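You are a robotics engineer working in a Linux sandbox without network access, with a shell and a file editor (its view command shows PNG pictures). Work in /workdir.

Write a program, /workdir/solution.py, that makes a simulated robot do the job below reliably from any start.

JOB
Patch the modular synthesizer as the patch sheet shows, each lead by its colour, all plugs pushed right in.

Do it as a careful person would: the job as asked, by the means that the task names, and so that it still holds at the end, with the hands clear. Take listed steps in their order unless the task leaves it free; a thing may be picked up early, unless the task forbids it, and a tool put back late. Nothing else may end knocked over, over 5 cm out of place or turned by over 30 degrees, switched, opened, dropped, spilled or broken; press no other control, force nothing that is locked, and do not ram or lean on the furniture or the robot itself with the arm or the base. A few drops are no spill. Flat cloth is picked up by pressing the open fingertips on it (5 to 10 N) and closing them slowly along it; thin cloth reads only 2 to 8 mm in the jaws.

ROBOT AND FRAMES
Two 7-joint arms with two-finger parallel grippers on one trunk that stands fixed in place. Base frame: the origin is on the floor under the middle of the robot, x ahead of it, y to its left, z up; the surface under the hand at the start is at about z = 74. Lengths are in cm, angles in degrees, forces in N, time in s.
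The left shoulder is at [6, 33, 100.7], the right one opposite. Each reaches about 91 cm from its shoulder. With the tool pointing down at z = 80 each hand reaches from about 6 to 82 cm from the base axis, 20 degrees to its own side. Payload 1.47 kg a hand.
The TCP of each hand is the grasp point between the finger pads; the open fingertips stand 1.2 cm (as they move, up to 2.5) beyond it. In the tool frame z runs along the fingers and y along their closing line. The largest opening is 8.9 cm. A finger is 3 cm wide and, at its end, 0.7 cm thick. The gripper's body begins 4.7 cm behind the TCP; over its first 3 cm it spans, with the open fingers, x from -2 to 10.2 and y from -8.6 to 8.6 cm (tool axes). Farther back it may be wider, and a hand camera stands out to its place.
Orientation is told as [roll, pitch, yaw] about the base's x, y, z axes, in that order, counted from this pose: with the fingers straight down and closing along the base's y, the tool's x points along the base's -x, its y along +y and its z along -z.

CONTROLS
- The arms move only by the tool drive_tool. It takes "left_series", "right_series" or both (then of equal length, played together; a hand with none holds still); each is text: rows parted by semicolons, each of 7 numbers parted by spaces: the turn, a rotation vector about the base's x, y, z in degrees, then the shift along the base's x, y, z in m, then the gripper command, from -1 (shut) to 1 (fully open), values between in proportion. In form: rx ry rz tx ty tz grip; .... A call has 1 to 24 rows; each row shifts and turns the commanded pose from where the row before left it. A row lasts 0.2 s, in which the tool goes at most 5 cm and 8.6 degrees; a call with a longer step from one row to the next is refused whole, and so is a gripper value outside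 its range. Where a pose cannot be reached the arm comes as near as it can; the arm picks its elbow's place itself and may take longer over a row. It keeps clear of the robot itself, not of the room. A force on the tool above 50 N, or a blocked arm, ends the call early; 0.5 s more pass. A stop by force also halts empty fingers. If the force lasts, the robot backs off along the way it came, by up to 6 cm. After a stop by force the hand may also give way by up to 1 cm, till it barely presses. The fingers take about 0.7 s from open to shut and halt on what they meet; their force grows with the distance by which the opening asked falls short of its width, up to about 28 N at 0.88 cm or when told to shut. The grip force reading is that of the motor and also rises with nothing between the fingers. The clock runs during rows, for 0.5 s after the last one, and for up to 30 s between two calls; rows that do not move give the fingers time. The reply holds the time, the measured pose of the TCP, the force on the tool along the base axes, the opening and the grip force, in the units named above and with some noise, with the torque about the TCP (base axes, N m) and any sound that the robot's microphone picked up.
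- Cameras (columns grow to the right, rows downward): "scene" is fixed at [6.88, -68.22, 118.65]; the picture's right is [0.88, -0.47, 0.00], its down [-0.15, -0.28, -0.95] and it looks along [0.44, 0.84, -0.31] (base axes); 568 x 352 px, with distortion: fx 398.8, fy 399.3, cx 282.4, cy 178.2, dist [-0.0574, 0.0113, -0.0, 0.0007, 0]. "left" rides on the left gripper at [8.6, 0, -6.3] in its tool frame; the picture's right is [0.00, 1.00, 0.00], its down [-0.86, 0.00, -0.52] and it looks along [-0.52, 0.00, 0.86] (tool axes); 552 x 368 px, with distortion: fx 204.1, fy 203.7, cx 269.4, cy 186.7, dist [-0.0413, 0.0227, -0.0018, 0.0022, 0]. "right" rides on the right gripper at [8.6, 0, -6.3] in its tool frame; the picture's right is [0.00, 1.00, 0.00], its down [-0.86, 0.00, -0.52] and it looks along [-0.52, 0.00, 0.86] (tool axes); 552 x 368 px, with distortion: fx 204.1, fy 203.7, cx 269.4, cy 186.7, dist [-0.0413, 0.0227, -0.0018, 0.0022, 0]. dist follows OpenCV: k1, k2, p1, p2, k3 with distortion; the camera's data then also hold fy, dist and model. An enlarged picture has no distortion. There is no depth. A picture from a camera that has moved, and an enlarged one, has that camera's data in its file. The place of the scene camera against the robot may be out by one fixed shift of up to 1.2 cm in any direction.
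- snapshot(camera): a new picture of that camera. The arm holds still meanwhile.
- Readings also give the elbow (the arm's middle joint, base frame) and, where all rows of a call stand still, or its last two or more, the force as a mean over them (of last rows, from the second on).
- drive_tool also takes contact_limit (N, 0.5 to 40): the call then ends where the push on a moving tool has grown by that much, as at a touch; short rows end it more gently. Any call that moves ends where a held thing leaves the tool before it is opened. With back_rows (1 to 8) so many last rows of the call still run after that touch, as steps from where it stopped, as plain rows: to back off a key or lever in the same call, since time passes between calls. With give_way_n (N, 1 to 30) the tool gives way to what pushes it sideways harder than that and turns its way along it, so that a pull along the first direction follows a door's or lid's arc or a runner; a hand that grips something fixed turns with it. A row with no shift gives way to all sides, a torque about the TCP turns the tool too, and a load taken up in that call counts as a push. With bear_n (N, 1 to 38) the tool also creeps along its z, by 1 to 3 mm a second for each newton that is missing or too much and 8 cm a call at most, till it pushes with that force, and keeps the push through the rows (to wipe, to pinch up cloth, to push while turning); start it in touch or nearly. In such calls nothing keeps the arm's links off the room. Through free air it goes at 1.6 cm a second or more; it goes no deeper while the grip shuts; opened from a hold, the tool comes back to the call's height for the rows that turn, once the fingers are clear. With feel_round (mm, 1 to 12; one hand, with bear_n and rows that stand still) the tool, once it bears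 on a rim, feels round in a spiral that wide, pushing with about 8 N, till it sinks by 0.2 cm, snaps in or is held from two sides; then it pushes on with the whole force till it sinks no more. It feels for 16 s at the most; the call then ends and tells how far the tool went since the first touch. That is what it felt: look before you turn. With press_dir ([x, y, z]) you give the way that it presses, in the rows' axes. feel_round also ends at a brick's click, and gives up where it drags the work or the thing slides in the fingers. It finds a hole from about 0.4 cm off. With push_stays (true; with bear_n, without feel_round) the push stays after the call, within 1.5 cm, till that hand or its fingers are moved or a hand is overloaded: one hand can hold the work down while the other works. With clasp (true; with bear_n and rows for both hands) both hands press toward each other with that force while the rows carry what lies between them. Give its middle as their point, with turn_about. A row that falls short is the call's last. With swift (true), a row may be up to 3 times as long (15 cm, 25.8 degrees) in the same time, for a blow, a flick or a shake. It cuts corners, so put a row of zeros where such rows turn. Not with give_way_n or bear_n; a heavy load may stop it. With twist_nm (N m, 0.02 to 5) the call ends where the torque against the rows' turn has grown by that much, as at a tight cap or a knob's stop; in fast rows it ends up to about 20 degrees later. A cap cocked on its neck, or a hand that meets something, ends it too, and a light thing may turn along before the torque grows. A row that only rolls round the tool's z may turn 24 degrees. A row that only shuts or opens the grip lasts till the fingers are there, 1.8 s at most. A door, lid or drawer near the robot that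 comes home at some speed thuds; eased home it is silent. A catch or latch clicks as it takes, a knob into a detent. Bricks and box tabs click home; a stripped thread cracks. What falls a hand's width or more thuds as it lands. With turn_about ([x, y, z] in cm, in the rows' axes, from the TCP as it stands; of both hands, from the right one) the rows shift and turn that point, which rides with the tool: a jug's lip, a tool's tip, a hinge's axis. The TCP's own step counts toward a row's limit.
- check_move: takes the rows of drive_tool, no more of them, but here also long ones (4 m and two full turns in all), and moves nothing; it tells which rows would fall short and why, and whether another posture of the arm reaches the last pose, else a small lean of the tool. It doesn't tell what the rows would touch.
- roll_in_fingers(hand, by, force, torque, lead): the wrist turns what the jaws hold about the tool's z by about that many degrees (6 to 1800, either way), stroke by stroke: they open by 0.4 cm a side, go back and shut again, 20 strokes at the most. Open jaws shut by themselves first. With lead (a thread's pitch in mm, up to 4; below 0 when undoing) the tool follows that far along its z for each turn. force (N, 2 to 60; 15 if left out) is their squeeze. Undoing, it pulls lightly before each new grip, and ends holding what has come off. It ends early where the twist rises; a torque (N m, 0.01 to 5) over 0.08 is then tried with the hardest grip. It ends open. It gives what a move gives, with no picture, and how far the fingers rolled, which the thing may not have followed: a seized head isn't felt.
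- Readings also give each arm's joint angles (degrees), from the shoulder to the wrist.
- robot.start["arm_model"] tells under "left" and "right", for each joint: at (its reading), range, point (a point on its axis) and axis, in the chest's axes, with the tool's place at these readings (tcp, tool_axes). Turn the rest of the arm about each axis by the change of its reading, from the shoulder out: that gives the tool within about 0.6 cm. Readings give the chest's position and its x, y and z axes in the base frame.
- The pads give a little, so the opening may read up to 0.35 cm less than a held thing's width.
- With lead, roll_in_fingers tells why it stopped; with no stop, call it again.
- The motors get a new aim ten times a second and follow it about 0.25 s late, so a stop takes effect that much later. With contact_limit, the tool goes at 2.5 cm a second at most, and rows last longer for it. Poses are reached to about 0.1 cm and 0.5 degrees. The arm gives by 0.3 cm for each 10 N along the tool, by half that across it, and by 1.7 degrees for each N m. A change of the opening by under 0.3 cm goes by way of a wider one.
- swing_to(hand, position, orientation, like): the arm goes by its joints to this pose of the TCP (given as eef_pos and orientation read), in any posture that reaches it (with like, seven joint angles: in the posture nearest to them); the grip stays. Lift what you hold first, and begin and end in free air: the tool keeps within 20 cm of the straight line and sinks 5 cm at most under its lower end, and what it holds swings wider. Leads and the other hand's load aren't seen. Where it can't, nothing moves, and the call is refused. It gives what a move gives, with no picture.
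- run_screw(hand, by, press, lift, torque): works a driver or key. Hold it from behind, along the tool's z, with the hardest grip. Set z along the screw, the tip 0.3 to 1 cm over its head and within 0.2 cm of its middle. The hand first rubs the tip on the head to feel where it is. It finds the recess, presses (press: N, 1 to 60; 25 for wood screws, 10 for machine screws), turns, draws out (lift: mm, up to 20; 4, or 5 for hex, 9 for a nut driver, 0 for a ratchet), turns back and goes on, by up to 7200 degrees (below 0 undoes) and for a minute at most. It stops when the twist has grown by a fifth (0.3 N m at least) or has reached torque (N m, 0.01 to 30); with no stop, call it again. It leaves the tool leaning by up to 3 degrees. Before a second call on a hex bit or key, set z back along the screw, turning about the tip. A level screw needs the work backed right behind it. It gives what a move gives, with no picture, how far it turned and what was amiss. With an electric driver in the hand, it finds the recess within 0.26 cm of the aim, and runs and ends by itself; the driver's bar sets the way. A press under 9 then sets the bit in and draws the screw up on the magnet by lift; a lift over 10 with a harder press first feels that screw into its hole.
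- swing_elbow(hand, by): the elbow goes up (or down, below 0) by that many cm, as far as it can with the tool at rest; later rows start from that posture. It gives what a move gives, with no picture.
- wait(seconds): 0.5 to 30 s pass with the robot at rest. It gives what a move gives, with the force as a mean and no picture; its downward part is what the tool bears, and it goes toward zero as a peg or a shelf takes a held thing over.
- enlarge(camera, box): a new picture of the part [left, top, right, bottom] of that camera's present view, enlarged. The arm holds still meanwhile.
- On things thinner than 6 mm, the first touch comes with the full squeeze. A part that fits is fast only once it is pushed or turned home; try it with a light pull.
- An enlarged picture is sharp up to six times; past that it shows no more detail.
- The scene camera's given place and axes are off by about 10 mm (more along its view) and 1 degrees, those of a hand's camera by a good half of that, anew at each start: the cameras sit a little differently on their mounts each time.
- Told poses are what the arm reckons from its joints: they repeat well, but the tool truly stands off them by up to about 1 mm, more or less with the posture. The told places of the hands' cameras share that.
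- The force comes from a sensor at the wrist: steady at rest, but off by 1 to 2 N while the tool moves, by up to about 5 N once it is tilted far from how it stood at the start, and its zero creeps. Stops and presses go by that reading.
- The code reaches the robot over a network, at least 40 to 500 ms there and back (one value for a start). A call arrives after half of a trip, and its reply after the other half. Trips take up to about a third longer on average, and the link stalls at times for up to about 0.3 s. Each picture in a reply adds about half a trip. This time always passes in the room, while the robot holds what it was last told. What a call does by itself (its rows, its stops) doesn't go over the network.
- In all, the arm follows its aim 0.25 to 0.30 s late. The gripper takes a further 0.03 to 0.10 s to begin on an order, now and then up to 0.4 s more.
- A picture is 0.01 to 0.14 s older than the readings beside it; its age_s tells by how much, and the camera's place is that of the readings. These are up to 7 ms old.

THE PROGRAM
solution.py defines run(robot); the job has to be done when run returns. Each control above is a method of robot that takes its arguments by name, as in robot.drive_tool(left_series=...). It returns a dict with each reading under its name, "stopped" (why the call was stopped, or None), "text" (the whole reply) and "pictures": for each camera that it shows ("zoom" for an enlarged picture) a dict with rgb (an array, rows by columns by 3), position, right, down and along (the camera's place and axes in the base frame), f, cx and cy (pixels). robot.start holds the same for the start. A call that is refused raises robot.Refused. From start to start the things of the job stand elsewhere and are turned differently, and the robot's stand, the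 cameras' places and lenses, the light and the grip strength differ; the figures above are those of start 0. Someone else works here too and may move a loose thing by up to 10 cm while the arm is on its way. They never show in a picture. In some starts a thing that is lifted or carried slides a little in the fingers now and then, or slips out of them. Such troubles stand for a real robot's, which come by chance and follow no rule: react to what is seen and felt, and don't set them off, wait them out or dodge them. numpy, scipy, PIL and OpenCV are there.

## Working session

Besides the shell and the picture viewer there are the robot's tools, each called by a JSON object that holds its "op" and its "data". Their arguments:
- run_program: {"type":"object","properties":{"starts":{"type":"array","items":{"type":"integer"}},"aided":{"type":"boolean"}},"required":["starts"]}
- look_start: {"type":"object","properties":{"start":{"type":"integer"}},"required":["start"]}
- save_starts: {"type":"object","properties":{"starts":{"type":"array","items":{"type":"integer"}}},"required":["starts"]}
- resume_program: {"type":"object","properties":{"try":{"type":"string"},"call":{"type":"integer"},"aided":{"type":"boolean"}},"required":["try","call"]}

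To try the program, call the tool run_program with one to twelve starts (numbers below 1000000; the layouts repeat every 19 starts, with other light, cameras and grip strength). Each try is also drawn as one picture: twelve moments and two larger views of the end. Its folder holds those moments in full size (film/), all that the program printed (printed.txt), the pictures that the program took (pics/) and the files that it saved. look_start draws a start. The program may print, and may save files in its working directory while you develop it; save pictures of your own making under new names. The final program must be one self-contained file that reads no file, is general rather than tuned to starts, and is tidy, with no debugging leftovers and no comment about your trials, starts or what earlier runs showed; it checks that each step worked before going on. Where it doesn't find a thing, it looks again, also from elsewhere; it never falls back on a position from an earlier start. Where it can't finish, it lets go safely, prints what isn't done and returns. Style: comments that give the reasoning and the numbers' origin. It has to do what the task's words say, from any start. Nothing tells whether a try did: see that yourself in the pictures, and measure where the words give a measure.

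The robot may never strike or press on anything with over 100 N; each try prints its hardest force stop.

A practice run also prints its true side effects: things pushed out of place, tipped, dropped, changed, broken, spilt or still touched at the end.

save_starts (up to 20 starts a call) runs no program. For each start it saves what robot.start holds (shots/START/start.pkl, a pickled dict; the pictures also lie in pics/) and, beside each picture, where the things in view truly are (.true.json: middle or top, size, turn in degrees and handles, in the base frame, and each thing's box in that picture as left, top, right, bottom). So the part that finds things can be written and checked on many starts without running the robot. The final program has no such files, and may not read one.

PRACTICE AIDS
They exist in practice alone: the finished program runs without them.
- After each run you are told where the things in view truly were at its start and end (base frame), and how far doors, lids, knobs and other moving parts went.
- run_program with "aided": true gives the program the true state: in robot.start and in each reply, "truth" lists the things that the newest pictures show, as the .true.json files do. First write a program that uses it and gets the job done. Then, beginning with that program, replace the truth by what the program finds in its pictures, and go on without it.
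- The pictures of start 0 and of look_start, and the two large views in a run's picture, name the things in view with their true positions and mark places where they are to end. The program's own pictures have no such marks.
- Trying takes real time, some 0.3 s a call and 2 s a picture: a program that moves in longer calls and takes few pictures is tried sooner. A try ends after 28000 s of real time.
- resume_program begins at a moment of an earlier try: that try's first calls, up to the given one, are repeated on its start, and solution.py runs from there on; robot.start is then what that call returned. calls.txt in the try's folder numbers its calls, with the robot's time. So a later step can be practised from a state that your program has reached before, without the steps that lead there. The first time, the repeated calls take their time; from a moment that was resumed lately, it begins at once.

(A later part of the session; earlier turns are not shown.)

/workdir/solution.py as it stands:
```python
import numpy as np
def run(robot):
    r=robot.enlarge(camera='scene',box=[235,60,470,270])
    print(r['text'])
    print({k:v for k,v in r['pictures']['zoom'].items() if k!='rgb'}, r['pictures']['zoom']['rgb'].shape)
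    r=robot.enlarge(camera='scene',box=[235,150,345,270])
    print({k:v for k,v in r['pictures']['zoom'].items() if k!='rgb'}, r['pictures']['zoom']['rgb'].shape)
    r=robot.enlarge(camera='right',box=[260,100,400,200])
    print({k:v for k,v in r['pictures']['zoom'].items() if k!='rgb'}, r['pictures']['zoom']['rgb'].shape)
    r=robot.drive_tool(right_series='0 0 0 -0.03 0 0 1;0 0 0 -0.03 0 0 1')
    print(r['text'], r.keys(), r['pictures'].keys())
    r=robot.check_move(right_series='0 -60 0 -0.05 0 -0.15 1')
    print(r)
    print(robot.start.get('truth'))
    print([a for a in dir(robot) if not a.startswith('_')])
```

```bash
cd /workdir; ls runs runs/002_start0 runs/002_start0/*/; cut -c1-900 runs/002_start0/printed.txt | head -70; cat runs/002_start0/calls.txt
```

```text
runs:
002_start0

runs/002_start0:
calls.txt
film
film.png
pics
printed.txt
solution.py

runs/002_start0/film/:
00_0s.png
01_0s.png
02_0s.png
03_0s.png
04_0s.png
05_0s.png
06_1s.png
07_1s.png
08_1s.png
09_1s.png
10_1s.png
11_1s.png

runs/002_start0/pics/:
000_left.json
000_left.png
000_right.json
000_right.png
000_scene.json
000_scene.png
001_zoom.json
001_zoom.png
002_zoom.json
002_zoom.png
003_zoom.json
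003_zoom.png
1.65 times; it has an f, cx and cy of its own
{'position': array([  6.88, -68.22, 118.65]), 'right': array([ 0.884 , -0.4674,  0.    ]), 'down': array([-0.1464, -0.2768, -0.9497]), 'along': array([ 0.4439,  0.8396, -0.3131]), 'f': 657.0, 'cx': 166.2, 'cy': 197.7, 'age_s': 0.066} (351, 568, 3)
{'position': array([  6.88, -68.22, 118.65]), 'right': array([ 0.884 , -0.4674,  0.    ]), 'down': array([-0.1464, -0.2768, -0.9497]), 'along': array([ 0.4439,  0.8396, -0.3131]), 'f': 1163.1, 'cx': 261.6, 'cy': 82.3, 'age_s': 0.044} (351, 568, 3)
{'position': array([ 30.4 ,  -3.59, 115.81]), 'right': array([ 3.e-04,  1.e+00, -4.e-04]), 'down': array([8.565e-01, 1.000e-04, 5.161e-01]), 'along': array([ 5.161e-01, -5.000e-04, -8.565e-01]), 'f': 749.9, 'cx': 50.9, 'cy': 322.2, 'age_s': 0.045} (372, 552, 3)
clock: 1.3
left_eef_pos: [31.85, 22.71, 118.45]
left_orientation: [0.1, 0.0, 0.0]
left_wrist_force: [0.1, -0.1, 0.0]
left_wrist_torque: [0.03, 0.02, 0.0]
left_opening: 8.89
left_finger_force: 0.1
left_joint angles: [68.1, -39.2, -25.0, 109.6, -16.3, 106.3, -136.5]
left_elbow: [2.51, 47.6, 126.39]
right_eef_pos: [32.96, -3.69, 109.48]
right_orientation: [0.0, -0.1, 0.0]
right_wrist_force: [0.2, -0.1, -0.2]
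right_wrist_torque: [-0.01, 0.03, 0.0]
right_opening: 8.89
right_finger_force: 0.1
right_joint angles: [39.8, -15.5, 6.5, 111.9, 1.7, 83.4, -134.2]
right_elbow: [3.5, -34.31, 130.29]
right joints allow a turn about the tool's z of: [360.0, -40.0]
chest position: [0.01, -0.02, 100.68]
chest axes: [[1.0, 0.0, -0.0001], [0.0, 1.0, 0.0001], [0.0001, -0.0001, 1.0]] dict_keys(['stopped', 'text', 'clock', 'left_eef_pos', 'left_orientation', 'left_wrist_force', 'left_wrist_torque', 'left_opening', 'left_finger_force', 'left_joint angles', 'left_elbow', 'right_eef_pos', 'right_orientation', 'right_wrist_force', 'right_wrist_torque', 'right_opening', 'right_finger_force', 'right_joint angles', 'right_elbow', "right joints allow a turn about the tool's z of", 'chest position', 'chest axes', 'truth', 'pictures']) dict_keys([])
{'stopped': None, 'text': 'every row is in reach', 'every row is in reach': '', 'truth': [{'name': 'yellow synth lead', 'centre': [41.3, 40.6, 74.3], 'corners': [[36.2, 40.6, 74.2], [38.0, 36.8, 74.2], [48.7, 41.6, 74.5], [45.8, 45.1, 74.5]], 'top_z': 74.5}, {'name': 'yellow mini plug', 'centre': [48.0, 46.1, 74.5], 'size': [1.1, 1.0, 5.2], 'yaw': -66.0, 'tilt': 90, 'foot_top_z': [74.0, 75.0]}, {'name': 'yellow mini plug', 'centre': [50.8, 42.5, 74.5], 'size': [1.1, 1.0, 5.2], 'yaw': -66.0, 'tilt': 90, 'foot_top_z': [74.0, 75.0]}, {'name': 'red synth lead', 'centre': [32.0, 13.6, 74.3], 'corners': [[26.8, 14.3, 74.2], [27.5, 10.6, 74.2], [38.2, 12.3, 74.5], [38.7, 16.9, 74.5]], 'top_z': 74.5}, {'name': 'red mini plug', 'centre': [41.1, 17.3, 74.5], 'size': [1.1, 1.0, 5.2], 'yaw': -81.0, 'tilt': 90, 'foot_top_z': [74.0, 75.0]}, {'name': 'red mini plug', 'centre': [40.6, 12.7, 74.5], 'size
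[{'name': 'yellow synth lead', 'centre': [41.3, 40.6, 74.3], 'corners': [[36.2, 40.6, 74.2], [38.0, 36.8, 74.2], [48.7, 41.6, 74.5], [45.8, 45.1, 74.5]], 'top_z': 74.5}, {'name': 'yellow mini plug', 'centre': [48.0, 46.1, 74.5], 'size': [1.1, 1.0, 5.2], 'yaw': -66.0, 'tilt': 90, 'foot_top_z': [74.0, 75.0]}, {'name': 'yellow mini plug', 'centre': [50.8, 42.5, 74.5], 'size': [1.1, 1.0, 5.2], 'yaw': -66.0, 'tilt': 90, 'foot_top_z': [74.0, 75.0]}, {'name': 'red synth lead', 'centre': [32.0, 13.6, 74.3], 'corners': [[26.8, 14.3, 74.2], [27.5, 10.6, 74.2], [38.2, 12.3, 74.5], [38.7, 16.9, 74.5]], 'top_z': 74.5}, {'name': 'red mini plug', 'centre': [41.1, 17.3, 74.5], 'size': [1.1, 1.0, 5.2], 'yaw': -81.0, 'tilt': 90, 'foot_top_z': [74.0, 75.0]}, {'name': 'red mini plug', 'centre': [40.6, 12.7, 74.5], 'size': [1.1, 1.0, 5.2], 'yaw': -81.0, 'tilt': 90, 'foot_top_z': [74.0, 75.0]}, {'name': 'blue
['Refused', 'start']
1 0.1 s enlarge
2 0.2 s enlarge
3 0.3 s enlarge
4 1.3 s drive_tool
5 1.4 s check_move
```

View /workdir/runs/002_start0/pics/001_zoom.png

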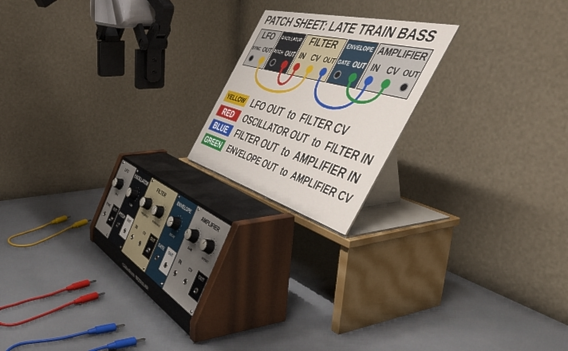

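View /workdir/runs/002_start0/pics/003_zoom.png

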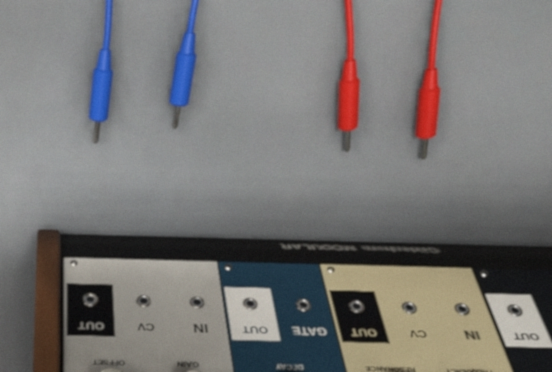

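View /workdir/runs/002_start0/film.png

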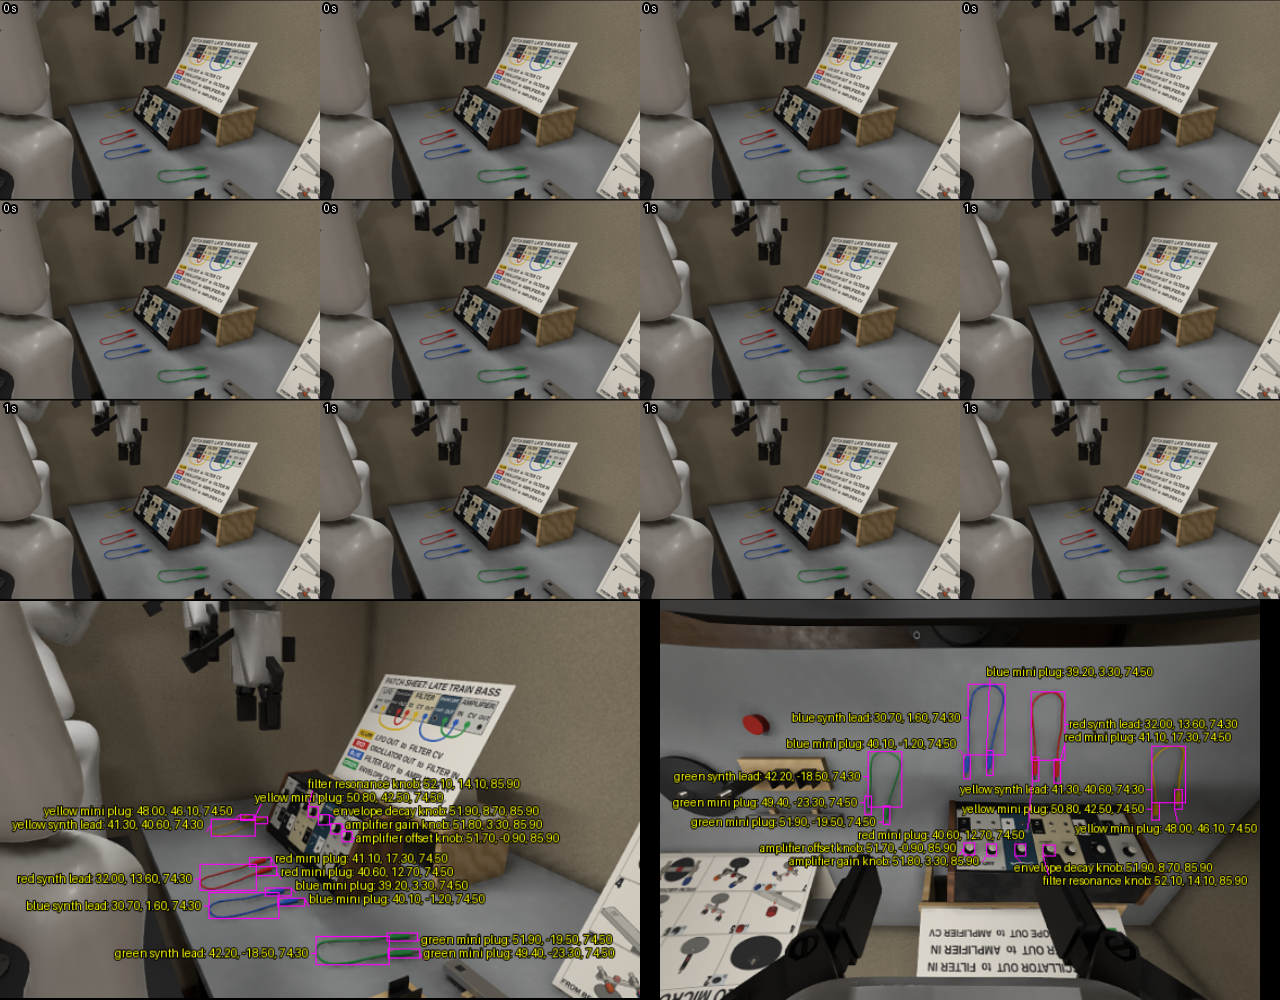

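```bash
cd /workdir; mkdir -p src exp; cat > exp/lib0.py <<'E'
import numpy as np, cv2, json, pickle
from scipy.spatial.transform import Rotation as Rot
R0=np.diag([-1.,1,-1])
def rpy(r,p,y): return Rot.from_euler('xyz',[r,p,y],degrees=True).as_matrix()@R0
def aim(yaw,lean): return rpy(0,-lean,yaw)
def unit(v): return np.asarray(v,float)/np.linalg.norm(v)
class Rig:
    def __init__(s,robot):
        s.r=robot; s.st=robot.start; s.grip={'left':1.,'right':1.}; s.log=[]
    def pose(s,h): return np.array(s.st[h+'_eef_pos']), rpy(*s.st[h+'_orientation'])
    def keep(s,rep):
        if 'left_eef_pos' in rep: s.st=rep
        return rep
    def drive(s,h,rows,**kw):
        txt=';'.join(' '.join(f'{v:.5f}' for v in r) for r in rows)
        return s.keep(s.r.drive_tool(**{h+'_series':txt},**kw))
    def move(s,h,p=None,R=None,step=4.,turn=7.,**kw):
        p0,Ra=s.pose(h)
        p=p0 if p is None else np.array(p,float); R=Ra if R is None else R
        rv=Rot.from_matrix(R@Ra.T).as_rotvec(degrees=True); d=p-p0
        n=int(max(1,np.ceil(np.linalg.norm(d)/step),np.ceil(np.linalg.norm(rv)/turn)))
        rows=[[*(rv/n),*(d/n/100),s.grip[h]]]*n
        for i in range(0,n,24):
            rep=s.drive(h,rows[i:i+24],**kw)
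            if rep['stopped']: print('stopped',rep['stopped']); break
        return rep
    def setgrip(s,h,g):
        s.grip[h]=g
        return s.drive(h,[[0,0,0,0,0,0,g]])
    def show(s,h,tag=''):
        t=s.st
        print(tag,h,t['clock'],t[h+'_eef_pos'],t[h+'_orientation'],'F',t[h+'_wrist_force'],'T',t[h+'_wrist_torque'],'op',t[h+'_opening'],t[h+'_finger_force'],t['stopped'])
    def snap(s,cam):
        rep=s.r.snapshot(camera=cam); s.keep(rep); s.truth=rep.get('truth'); p=rep['pictures'][cam]
        s.log.append((cam,p,{k:v for k,v in s.st.items() if k!='pictures'},s.truth)); return p
    def zoom(s,cam,box):
        rep=s.r.enlarge(camera=cam,box=[int(round(b)) for b in box]); s.keep(rep); s.truth=rep.get('truth'); p=rep['pictures']['zoom']
        s.log.append((cam,p,{k:v for k,v in s.st.items() if k!='pictures'},s.truth)); return p
    def zoom_at(s,cam,X,k):
        if cam=='scene': c=s.r.start['pictures']['scene']; pos,Rc=c['position'],np.array([c['right'],c['down'],c['along']])
        else:
            c=s.r.start['pictures'][cam]; p0=np.array(s.r.start[cam+'_eef_pos']); Ra=rpy(*s.r.start[cam+'_orientation'])
            p,R=s.pose(cam); pos=p+R@Ra.T@(c['position']-p0); Rc=np.array([c['right'],c['down'],c['along']])@Ra@R.T
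        q=Rc@(np.array(X)-pos); u=c['f']*q[0]/q[2]+c['cx']; v=c['f']*q[1]/q[2]+c['cy']
        H,W=c['rgb'].shape[:2]; w,h=W/k/2,H/k/2
        u=np.clip(u,w,W-w); v=np.clip(v,h,H-h)
        return s.zoom(cam,[u-w,v-h,u+w,v+h])
    def save(s): pickle.dump(s.log,open('log.pkl','wb'))
E
cat > exp/e1.py <<'E'
def run(robot):
    g=Rig(robot)
    g.move('right',[30,-15,98],aim(-30,0)); g.show('right')
    g.zoom_at('scene',[28,-15,104],2.2)
    g.setgrip('right',-0.75); g.show('right')
    g.zoom_at('scene',[28,-15,104],2.2)
    g.zoom_at('scene',[30,-15,98],6)
    g.move('right',[30,-15,98],aim(60,0)); g.show('right')
    g.zoom_at('scene',[30,-15,104],2.2)
    g.zoom_at('scene',[30,-15,98],6)
    g.snap('right')
    g.setgrip('right',1); g.show('right')
    g.move('left',[31,40,115]); g.show('left')
    for y in (2,11,20):
        g.move('right',[38,y,92],aim(0,25)); g.show('right')
        g.snap('right')
        g.zoom_at('right',[50.5,y,82],3)
    g.save()
E
cat exp/lib0.py exp/e1.py > solution.py
```

```text
(no output)
```

{"op": "run_program", "data": {"starts": [0]}}

```text
start 0: the program ran to its end; ended at 16 s after 20 calls; force stops 0; side effects: none; picture: runs/003_start0/film.png
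truly, at the start (base frame, cm): yellow synth lead middle [41.3, 40.6, 74.3]; yellow mini plug middle [48.0, 46.1, 74.5], turned -66.0 degrees; yellow mini plug middle [50.8, 42.5, 74.5], turned -66.0 degrees; red synth lead middle [32.0, 13.6, 74.3]; red mini plug middle [41.1, 17.3, 74.5], turned -81.0 degrees; red mini plug middle [40.6, 12.7, 74.5], turned -81.0 degrees; blue synth lead middle [30.7, 1.6, 74.3]; blue mini plug middle [39.2, 3.3, 74.5], turned -94.0 degrees; blue mini plug middle [40.1, -1.2, 74.5], turned -94.0 degrees; green synth lead middle [42.2, -18.5, 74.3]; green mini plug middle [51.9, -19.5, 74.5], turned -109.0 degrees; green mini plug middle [49.4, -23.3, 74.5], turned -108.0 degrees; amplifier offset knob middle [51.7, -0.9, 85.9], turned to 25.0 degrees (shut -140.0, open 140.0); amplifier gain knob middle [51.8, 3.3, 85.9], turned to -40.0 degrees (shut -140.0, open 140.0); envelope decay knob middle [51.9, 8.7, 85.9], turned to 70.0 degrees (shut -140.0, open 140.0); filter resonance knob middle [52.1, 14.1, 85.9], turned to 25.0 degrees (shut -140.0, open 140.0)
truly, at the end (base frame, cm): yellow synth lead middle [41.3, 40.6, 74.3]; yellow mini plug middle [48.0, 46.1, 74.5], turned -66.0 degrees; yellow mini plug middle [50.8, 42.5, 74.5], turned -66.0 degrees; red synth lead middle [32.0, 13.6, 74.3]; red mini plug middle [41.1, 17.3, 74.5], turned -81.0 degrees; red mini plug middle [40.6, 12.7, 74.5], turned -81.0 degrees; blue synth lead middle [30.7, 1.6, 74.3]; blue mini plug middle [39.2, 3.3, 74.5], turned -94.0 degrees; blue mini plug middle [40.1, -1.2, 74.5], turned -94.0 degrees; green synth lead middle [42.2, -18.5, 74.3]; green mini plug middle [51.9, -19.5, 74.5], turned -109.0 degrees; green mini plug middle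 [49.4, -23.3, 74.5], turned -108.0 degrees; filter frequency knob middle [52.2, 18.2, 85.9], turned to -40.0 degrees (shut -140.0, open 140.0); oscillator tune knob middle [52.4, 23.6, 85.9], turned to 25.0 degrees (shut -140.0, open 140.0); filter resonance knob middle [52.1, 14.1, 85.9], turned to 25.0 degrees (shut -140.0, open 140.0); lfo rate knob middle [52.6, 29.6, 85.9], turned to -40.0 degrees (shut -140.0, open 140.0)
truly, parts that move: amplifier offset knob turns from -140 (shut) to 140 (open) degrees: 25 at the start, 25 to 25 on the way, 25 at the end; amplifier gain knob turns from -140 (shut) to 140 (open) degrees: -40 at the start, -40 to -40 on the way, -40 at the end; envelope decay knob turns from -140 (shut) to 140 (open) degrees: 70 at the start, 70 to 70 on the way, 70 at the end; filter resonance knob turns from -140 (shut) to 140 (open) degrees: 25 at the start, 25 to 25 on the way, 25 at the end; filter frequency knob turns from -140 (shut) to 140 (open) degrees: -40 at the start, -40 to -40 on the way, -40 at the end; oscillator tune knob turns from -140 (shut) to 140 (open) degrees: 25 at the start, 25 to 25 on the way, 25 at the end; lfo rate knob turns from -140 (shut) to 140 (open) degrees: -40 at the start, -40 to -40 on the way, -40 at the end
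 right 1.6 [29.93, -15.05, 97.98] [0.1, 0.1, -30.1] F [-0.2, -0.3, 0.1] T [0.04, -0.01, -0.02] op 8.89 0.1 None
 right 3.1 [29.95, -15.04, 97.94] [0.0, 0.2, -30.1] F [0.1, 0.0, -0.1] T [0.0, 0.0, -0.01] op 1.06 0.0 None
 right 6.5 [30.04, -15.0, 98.12] [0.1, -0.3, 59.9] F [0.0, 0.2, 0.0] T [-0.02, 0.0, -0.01] op 1.06 0.1 None
 right 8.2 [30.03, -15.0, 98.14] [0.1, -0.3, 60.1] F [0.0, -0.2, 0.0] T [0.03, 0.0, 0.01] op 8.89 0.1 None
 left 9.8 [30.96, 40.04, 114.99] [-0.1, 0.0, -0.1] F [0.2, 0.2, 0.0] T [-0.02, 0.02, 0.02] op 8.89 0.1 None
 right 12.4 [37.96, 1.99, 92.0] [0.0, -24.7, -0.2] F [0.1, 0.1, -0.1] T [0.0, -0.01, 0.01] op 8.89 0.1 None
 right 13.9 [38.01, 10.91, 91.98] [-0.3, -25.1, -0.2] F [0.4, -0.1, -0.3] T [0.02, 0.02, 0.01] op 8.89 0.0 None
 right 15.3 [38.08, 20.08, 92.05] [0.0, -25.2, 0.2] F [0.4, 0.2, 0.4] T [0.0, 0.03, -0.01] op 8.89 0.1 None
```

```bash
cd /workdir; cat > tmp/mont.py <<'E'
import sys
from PIL import Image, ImageDraw
# usage: mont.py out cols scale files...
out,cols,sc=sys.argv[1],int(sys.argv[2]),float(sys.argv[3]); fs=sys.argv[4:]
ims=[Image.open(f).convert('RGB') for f in fs]
w=int(max(i.width for i in ims)*sc); h=int(max(i.height for i in ims)*sc)
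W=Image.new('RGB',(w*cols,h*((len(ims)+cols-1)//cols)))
for k,(im,f) in enumerate(zip(ims,fs)):
    im=im.resize((int(im.width*sc),int(im.height*sc)),Image.LANCZOS); ImageDraw.Draw(im).text((2,2),f.split('/')[-1][:-4],fill=(255,255,0))
    W.paste(im,((k%cols)*w,(k//cols)*h))
W.save(out)
E
ls runs/003_start0 runs/003_start0/pics/*.png; P=runs/003_start0/pics; python3 tmp/mont.py tmp/m.png 3 1 $P/00[1-6]*.png;  python3 tmp/mont.py tmp/m2.png 2 1 $P/007*.png $P/008*.png $P/010*.png $P/012*.png
```

```text
runs/003_start0/pics/000_left.png
runs/003_start0/pics/000_right.png
runs/003_start0/pics/000_scene.png
runs/003_start0/pics/002_zoom.png
runs/003_start0/pics/004_zoom.png
runs/003_start0/pics/005_zoom.png
runs/003_start0/pics/008_zoom.png
runs/003_start0/pics/009_zoom.png
runs/003_start0/pics/010_right.png
runs/003_start0/pics/015_right.png
runs/003_start0/pics/016_zoom.png
runs/003_start0/pics/018_right.png
runs/003_start0/pics/019_zoom.png
runs/003_start0/pics/021_right.png
runs/003_start0/pics/022_zoom.png

runs/003_start0:
calls.txt
film
film.png
log.pkl
pics
printed.txt
solution.pyTraceback (most recent call last):
  File "/workdir/tmp/mont.py", line 5, in <module>
    ims=[Image.open(f).convert('RGB') for f in fs]
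         ~~~~~~~~~~^^^
    fp = builtins.open(filename, "rb")
FileNotFoundError: [Errno 2] No such file or directory: 'runs/003_start0/pics/007*.png'
```

View /workdir/tmp/m.png

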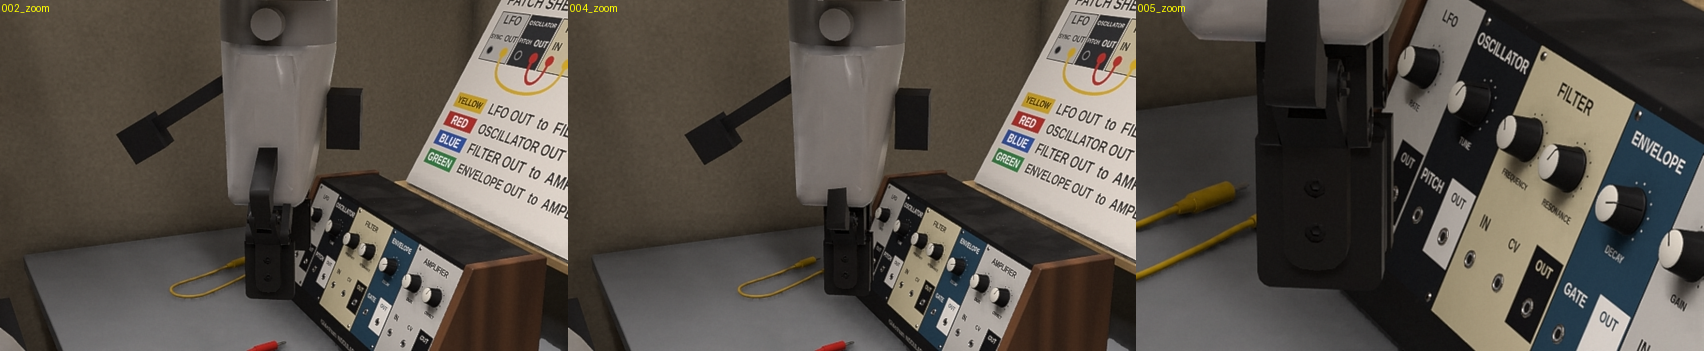

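View /workdir/tmp/m2.png

```text
The path /workdir/tmp/m2.png does not exist. Please provide a valid path.
```

```bash
cd /workdir; P=runs/003_start0/pics; python3 tmp/mont.py tmp/m2.png 3 1 $P/008*.png $P/009*.png $P/010*.png $P/015*.png $P/016*.png $P/022*.png
```

```text
(no output)
```

View /workdir/tmp/m2.png

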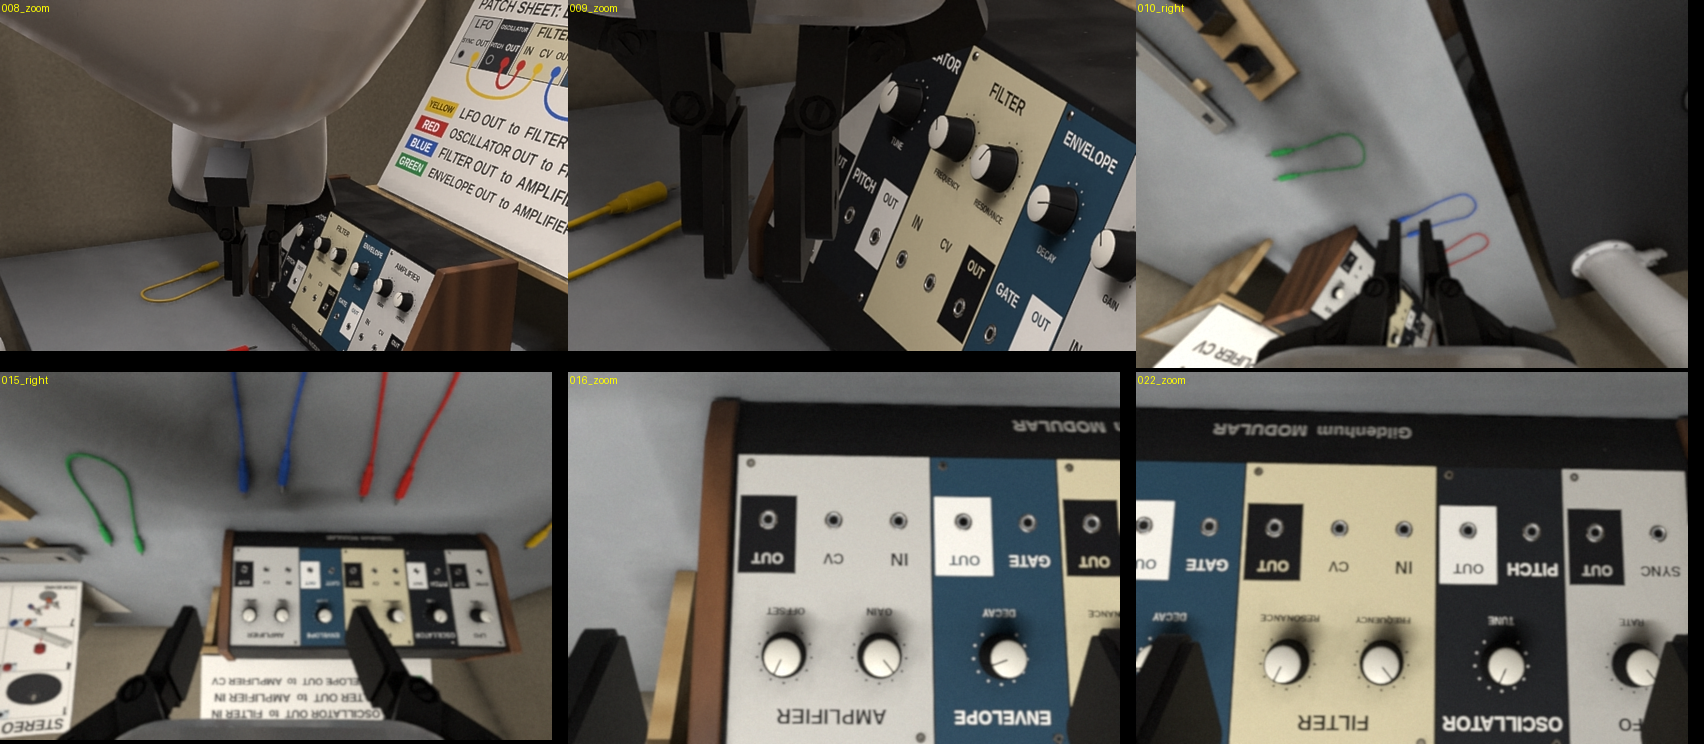

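```bash
cd /workdir; cat > exp/e2.py <<'E'
def plugs(g,col):
    return [(t['centre'],t.get('yaw'),t.get('tilt'),t.get('foot_top_z')) for t in g.truth if t['name']==col+' mini plug']
def run(robot):
    g=Rig(robot); h='right'
    g.move('left',[31,42,115])
    for lean,gr in ((0,-0.75),(0,-0.4),(25,-0.4),(25,-0.75)):
        g.grip[h]=gr
        g.move(h,[36,-10,78.5],aim(0,lean))
        g.move(h,[36,-10,75.5],step=0.3,contact_limit=3); g.show(h,'touch %s %s'%(lean,gr))
        g.keep(robot.wait(seconds=0.6)); g.show(h)
        g.move(h,[36,-10,79])
    g.grip[h]=-0.4
    c=np.array([40.1,-1.2,74.5]); yaw=-4; a=np.array([np.cos(np.radians(yaw)),np.sin(np.radians(yaw)),0])
    R=aim(yaw,25)
    corner=np.array([1.5,0,2.3])
    p=c+a*(2.6-1.4-2.3)-R@corner; p[2]=80
    g.move(h,p,R); g.move(h,p,R); g.show(h)
    g.zoom_at(h,c,4)
    p[2]=77.6; g.move(h,p,R)
    p[2]=76; g.move(h,p,R,step=0.2,contact_limit=2); g.show(h,'down')
    g.zoom_at(h,c,4)
    g.zoom_at('scene',c,6)
    g.setgrip(h,-1); g.show(h,'shut')
    g.zoom_at(h,c,4); print(plugs(g,'blue'))
    p,_=g.pose(h)
    g.move(h,p+[0,0,6]); g.show(h,'lift')
    g.zoom_at(h,c+[0,0,6],4); print(plugs(g,'blue'))
    g.zoom_at('scene',c+[0,0,6],6)
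    g.zoom_at('scene',c+[-3,0,3],3)
    g.move(h,p+[0,8,8],aim(-2,1)); g.show(h,'turn')
    g.zoom_at('scene',c+[-3,5,3],3); print(plugs(g,'blue'))
    g.move(h,p+[0,8,16],aim(-2,1)); g.show(h,'turn')
    g.zoom_at('scene',c+[-3,5,8],2.5); print(plugs(g,'blue'))
    g.move(h,p+[0,8,28],aim(-2,1)); g.show(h,'turn')
    g.zoom_at('scene',c+[-3,5,14],2); print(plugs(g,'blue'))
    g.move(h,p+[0,8,6],aim(-2,1),step=2); g.show(h,'turn')
    g.zoom_at('scene',c+[-3,5,3],3); print(plugs(g,'blue'))
    g.snap(h)
    g.save()
E
cat exp/lib0.py exp/e2.py > solution.py
```

```text
(no output)
```

{"op": "run_program", "data": {"starts": [0], "aided": true}}

```text
start 0: the program ran to its end; ended at 41 s after 39 calls; force stops 0; side effects: mod blue lead b is still touched; picture: runs/004_start0/film.png
truly, at the start (base frame, cm): yellow synth lead middle [41.3, 40.6, 74.3]; yellow mini plug middle [48.0, 46.1, 74.5], turned -66.0 degrees; yellow mini plug middle [50.8, 42.5, 74.5], turned -66.0 degrees; red synth lead middle [32.0, 13.6, 74.3]; red mini plug middle [41.1, 17.3, 74.5], turned -81.0 degrees; red mini plug middle [40.6, 12.7, 74.5], turned -81.0 degrees; blue synth lead middle [30.7, 1.6, 74.3]; blue mini plug middle [39.2, 3.3, 74.5], turned -94.0 degrees; blue mini plug middle [40.1, -1.2, 74.5], turned -94.0 degrees; green synth lead middle [42.2, -18.5, 74.3]; green mini plug middle [51.9, -19.5, 74.5], turned -109.0 degrees; green mini plug middle [49.4, -23.3, 74.5], turned -108.0 degrees; amplifier offset knob middle [51.7, -0.9, 85.9], turned to 25.0 degrees (shut -140.0, open 140.0); amplifier gain knob middle [51.8, 3.3, 85.9], turned to -40.0 degrees (shut -140.0, open 140.0); envelope decay knob middle [51.9, 8.7, 85.9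], turned to 70.0 degrees (shut -140.0, open 140.0); filter resonance knob middle [52.1, 14.1, 85.9], turned to 25.0 degrees (shut -140.0, open 140.0)
truly, at the end (base frame, cm): yellow synth lead middle [41.3, 40.6, 74.3]; yellow mini plug middle [48.0, 46.1, 74.5], turned -66.0 degrees; yellow mini plug middle [50.8, 42.5, 74.5], turned -66.0 degrees; red synth lead middle [32.0, 13.6, 74.2]; red mini plug middle [41.1, 17.3, 74.5], turned -81.0 degrees; red mini plug middle [40.6, 12.7, 74.5], turned -81.0 degrees; blue synth lead middle [32.6, 9.7, 76.9]; blue mini plug middle [42.8, 9.5, 74.6], turned -102.0 degrees; blue mini plug middle [39.0, 6.9, 80.4], turned -92.0 degrees; green synth lead middle [42.2, -18.5, 74.3]; green mini plug middle [51.9, -19.5, 74.5], turned -109.0 degrees; green mini plug middle [49.4, -23.3, 74.5], turned -108.0 degrees; envelope decay knob middle [51.9, 8.7, 85.9], turned to 70.0 degrees (shut -140.0, open 140.0); amplifier gain knob middle [51.8, 3.3, 85.9], turned to -40.0 degrees (shut -140.0, open 140.0); amplifier offset knob middle [51.7, -0.9, 85.9], turned to 25.0 degrees (shut -140.0, open 140.0); filter resonance knob middle [52.1, 14.1, 85.9], turned to 25.0 degrees (shut -140.0, open 140.0)
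truly, parts that move: amplifier offset knob turns from -140 (shut) to 140 (open) degrees: 25 at the start, 25 to 25 on the way, 25 at the end; amplifier gain knob turns from -140 (shut) to 140 (open) degrees: -40 at the start, -40 to -40 on the way, -40 at the end; envelope decay knob turns from -140 (shut) to 140 (open) degrees: 70 at the start, 70 to 70 on the way, 70 at the end; filter resonance knob turns from -140 (shut) to 140 (open) degrees: 25 at the start, 25 to 25 on the way, 25 at the end
as far along as the tool got
 right 18.9 [35.96, -10.01, 76.9] [-0.3, -24.9, 0.3] F [-0.1, -0.3, 0.7] T [0.0, -0.01, 0.0] op 2.7 0.0 None
stopped stopped in row 8 (right hand): the force on the tool changed by as much as was asked; the commanded pose now lies on the row's line, as far along as the tool got
touch 25 -0.75 right 23.3 [36.04, -10.01, 76.92] [0.2, -25.1, -0.4] F [-0.2, -0.1, 0.8] T [-0.01, 0.01, 0.0] op 1.06 0.1 stopped in row 8 (right hand): the force on the tool changed by as much as was asked; the commanded pose now lies on the row's line, as far along as the tool got
 right 24.5 [36.04, -10.01, 76.92] [0.2, -25.1, -0.4] F [-0.2, -0.1, 0.4] T [0.0, -0.01, -0.01] op 1.06 0.1 None
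 right 27.3 [39.44, -1.17, 79.99] [0.0, -24.9, -3.7] F [0.3, 0.0, 0.1] T [0.01, 0.03, -0.01] op 2.7 0.1 None
stopped stopped in row 6 (right hand): the force on the tool changed by as much as was asked; the commanded pose now lies on the row's line, as far along as the tool got
down right 30.1 [39.36, -1.13, 76.9] [0.1, -25.0, -4.1] F [-0.2, 0.0, 0.6] T [-0.02, -0.04, -0.01] op 2.7 0.1 stopped in row 6 (right hand): the force on the tool changed by as much as was asked; the commanded pose now lies on the row's line, as far along as the tool got
shut right 31.5 [39.35, -1.16, 76.91] [0.1, -25.0, -4.2] F [0.0, -0.4, 0.6] T [0.01, 0.0, 0.0] op 1.06 27.7 None
[([39.2, 3.3, 74.5], -94.0, 90, [74.0, 75.0]), ([40.1, -1.2, 74.5], -94.0, 90, [74.0, 75.0])]
lift right 32.8 [39.38, -1.14, 82.91] [0.1, -25.0, -4.2] F [0.1, 0.0, 0.1] T [0.0, 0.02, 0.0] op 1.06 27.8 None
[([39.2, 3.6, 74.5], -93.0, 90, [73.8, 75.3]), ([40.1, -1.2, 80.5], -94.0, 90, [80.0, 81.0])]
turn right 34.5 [39.32, 6.82, 84.88] [-0.1, -1.0, -2.0] F [-0.1, 0.0, 0.0] T [0.01, -0.04, -0.01] op 1.06 27.8 None
[([39.3, 4.3, 74.5], -117.0, 90, [73.8, 75.2]), ([39.0, 6.8, 82.4], -92.0, 66, [80.9, 84.0])]
turn right 36.6 [39.34, 6.79, 92.85] [-0.1, -1.1, -2.1] F [0.0, -0.1, -0.2] T [0.02, -0.01, -0.01] op 1.06 28.2 None
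[([38.7, 4.9, 75.0], -6.0, 69, [73.5, 76.5]), ([39.0, 6.8, 90.3], -92.0, 66, [88.8, 91.9])]
turn right 38.3 [39.32, 6.83, 104.9] [0.3, -0.9, -1.6] F [-0.1, -0.2, -0.2] T [0.03, -0.03, 0.0] op 1.06 28.4 None
[([25.5, 10.1, 80.0], 65.0, 13, [77.3, 82.7]), ([39.0, 6.8, 102.4], -92.0, 66, [100.9, 103.9])]
turn right 41.2 [39.3, 6.88, 82.9] [0.0, -1.2, -2.1] F [0.1, 0.1, 0.0] T [0.01, 0.0, 0.0] op 1.06 28.1 None
[([42.8, 9.5, 74.6], -102.0, 87, [73.7, 75.5]), ([39.0, 6.9, 80.4], -92.0, 66, [78.9, 81.9])]
```

```bash
cd /workdir; head -16 runs/004_start0/printed.txt | grep -v ^stopped | cut -c1-130; P=runs/004_start0/pics; python3 tmp/mont.py tmp/m.png 3 1 $(ls $P/*.png | tail -n +4)
```

```text
touch 0 -0.75 right 6.4 [35.96, -9.94, 76.49] [-0.1, 0.2, 0.1] F [0.1, 0.0, 0.4] T [0.01, 0.02, -0.01] op 1.06 0.2 stopped in row 
 right 7.6 [35.95, -9.94, 76.49] [-0.1, 0.2, 0.1] F [0.1, 0.0, 0.0] T [0.02, 0.01, 0.0] op 1.06 0.0 None
touch 0 -0.4 right 12.2 [35.96, -10.04, 76.5] [0.3, 0.0, -0.3] F [0.2, 0.1, 0.9] T [-0.01, 0.04, -0.01] op 2.7 0.1 stopped in row 
 right 13.4 [35.96, -10.04, 76.5] [0.4, 0.0, -0.3] F [-0.2, 0.0, 0.6] T [0.0, 0.02, -0.01] op 2.7 0.0 None
touch 25 -0.4 right 17.7 [35.95, -10.01, 76.9] [-0.2, -24.9, 0.3] F [-0.3, -0.4, 1.0] T [0.0, -0.01, 0.0] op 2.7 0.0 stopped in ro
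 right 18.9 [35.96, -10.01, 76.9] [-0.3, -24.9, 0.3] F [-0.1, -0.3, 0.7] T [0.0, -0.01, 0.0] op 2.7 0.0 None
touch 25 -0.75 right 23.3 [36.04, -10.01, 76.92] [0.2, -25.1, -0.4] F [-0.2, -0.1, 0.8] T [-0.01, 0.01, 0.0] op 1.06 0.1 stopped i
 right 24.5 [36.04, -10.01, 76.92] [0.2, -25.1, -0.4] F [-0.2, -0.1, 0.4] T [0.0, -0.01, -0.01] op 1.06 0.1 None
 right 27.3 [39.44, -1.17, 79.99] [0.0, -24.9, -3.7] F [0.3, 0.0, 0.1] T [0.01, 0.03, -0.01] op 2.7 0.1 None
down right 30.1 [39.36, -1.13, 76.9] [0.1, -25.0, -4.1] F [-0.2, 0.0, 0.6] T [-0.02, -0.04, -0.01] op 2.7 0.1 stopped in row 6 (ri
```

View /workdir/tmp/m.png

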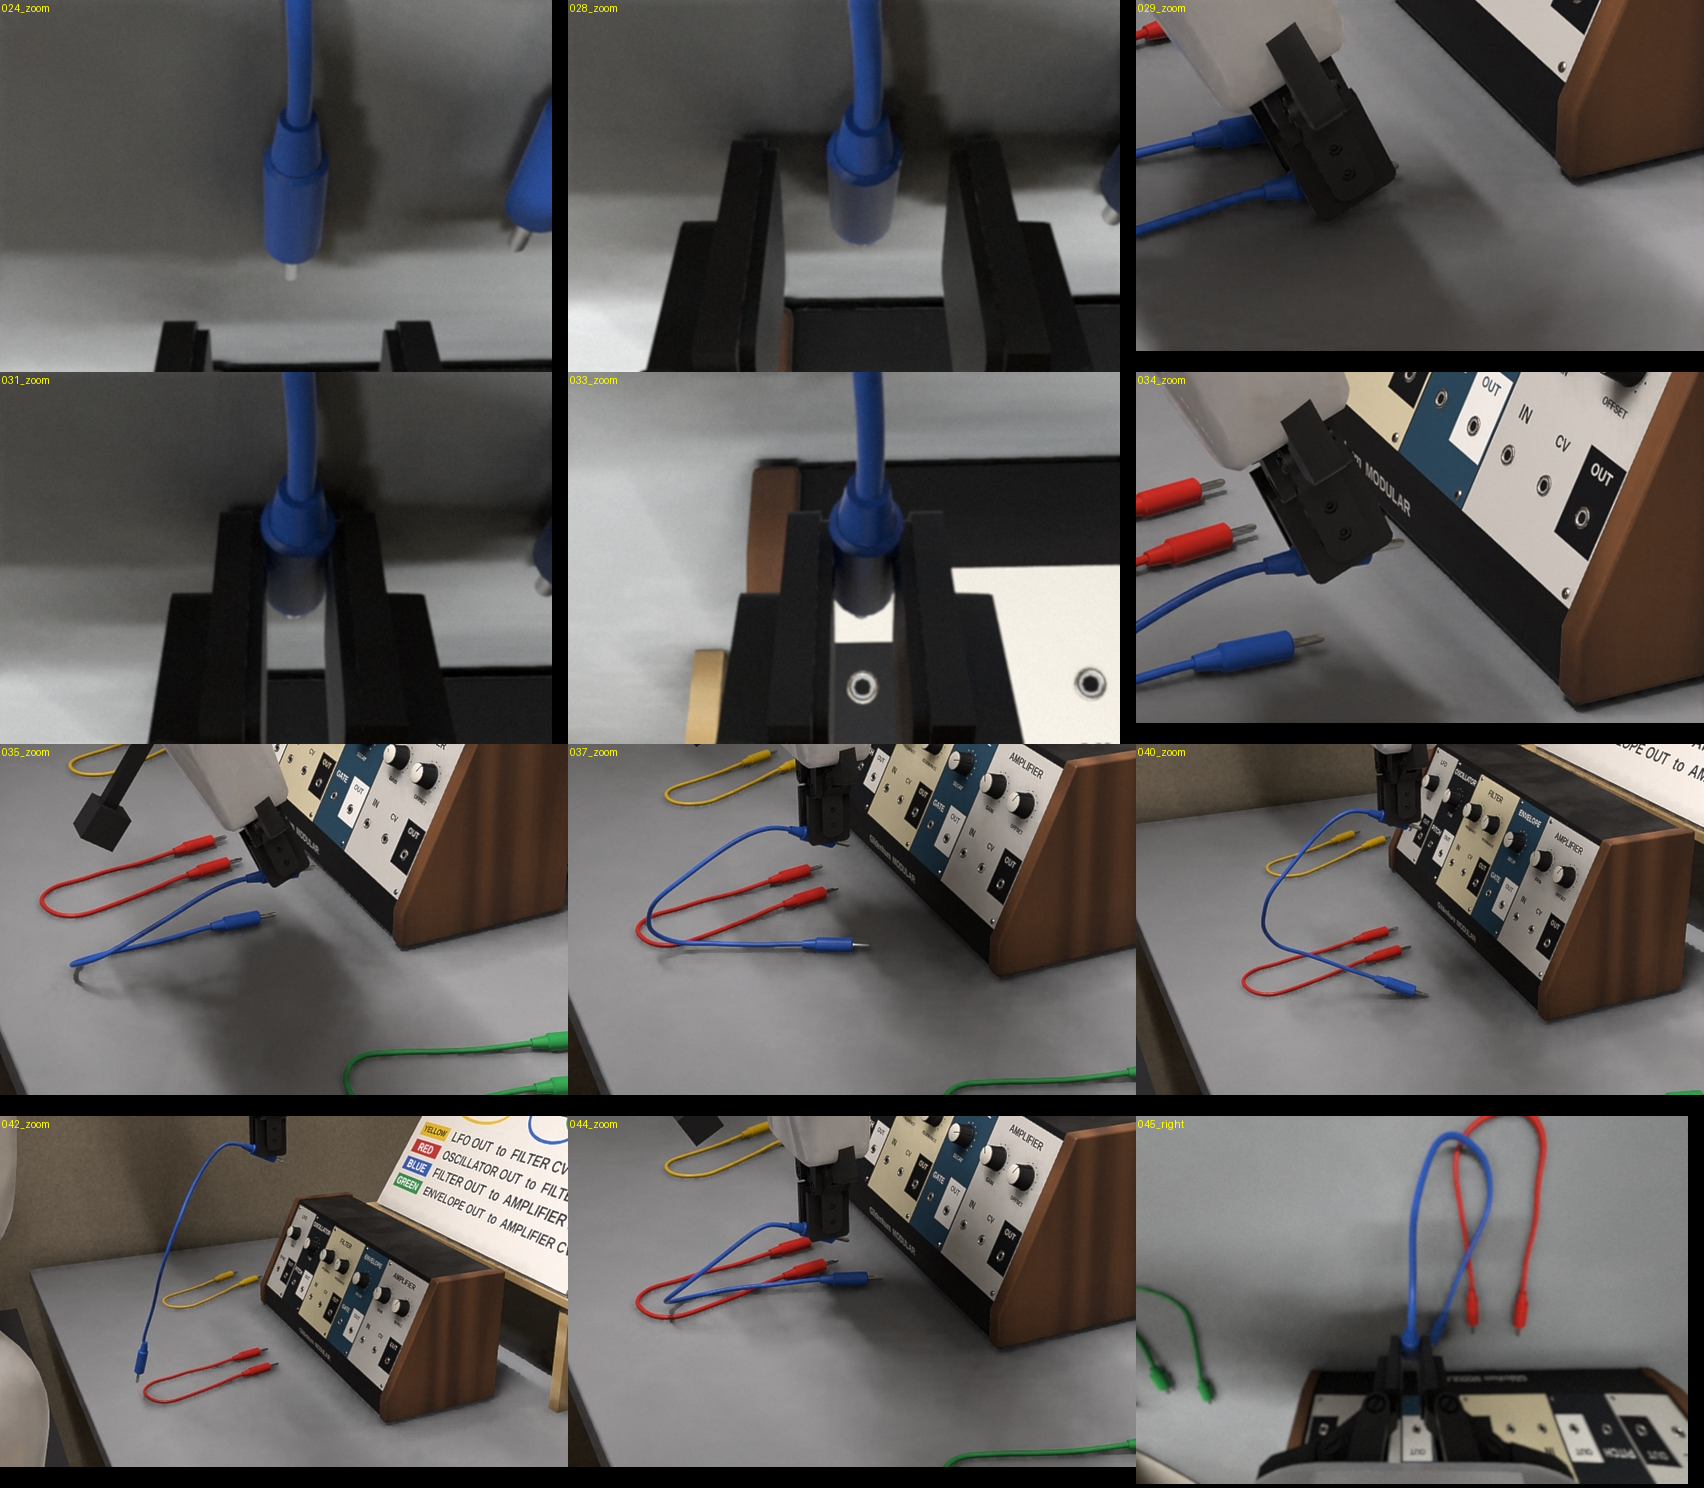

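```bash
cd /workdir; cat > exp/e3.py <<'E'
CAM=np.array([8.6,0,-6.3]); 
def view(g,h,X,dist,yaw,lean,k,off=25):
    R=aim(yaw,lean); d=R@np.array([-np.sin(np.radians(off)),0,np.cos(np.radians(off))])
    p=np.array(X)-d*dist-R@CAM
    g.move(h,p,R); g.keep(g.r.wait(seconds=0.5)); g.show(h)
    g.zoom_at(h,X,k)
def run(robot):
    g=Rig(robot)
    g.move('left',[28,45,115])
    g.move('right',[30,0,100])
    for y,yaw,lean,dist,k in ((5,0,35,20,2),(15,0,35,20,2),(25,0,35,20,2),(15,0,5,22,2),(15,35,20,22,2),(15,-35,20,22,2),(5,-30,10,22,2),(5,30,30,22,2),(4,0,35,19,5),(13,0,35,19,5),(15,0,35,28,1.4)):
        view(g,'right',[50,y,81],dist,yaw,lean,k)
    g.move('right',[28,-25,105],aim(0,0))
    g.move('left',[30,25,100])
    for y,yaw,lean,dist,k in ((5,0,35,20,2),(15,0,35,20,2),(25,0,35,20,2),(15,0,5,22,2),(15,35,20,22,2),(15,-35,20,22,2),(25,-30,10,22,2),(25,30,30,22,2),(28,0,35,19,5),(20,0,35,19,5),(15,0,35,28,1.4)):
        view(g,'left',[50,y,81],dist,yaw,lean,k)
    g.save()
E
cat exp/lib0.py exp/e3.py > solution.py
```

```text
(no output)
```

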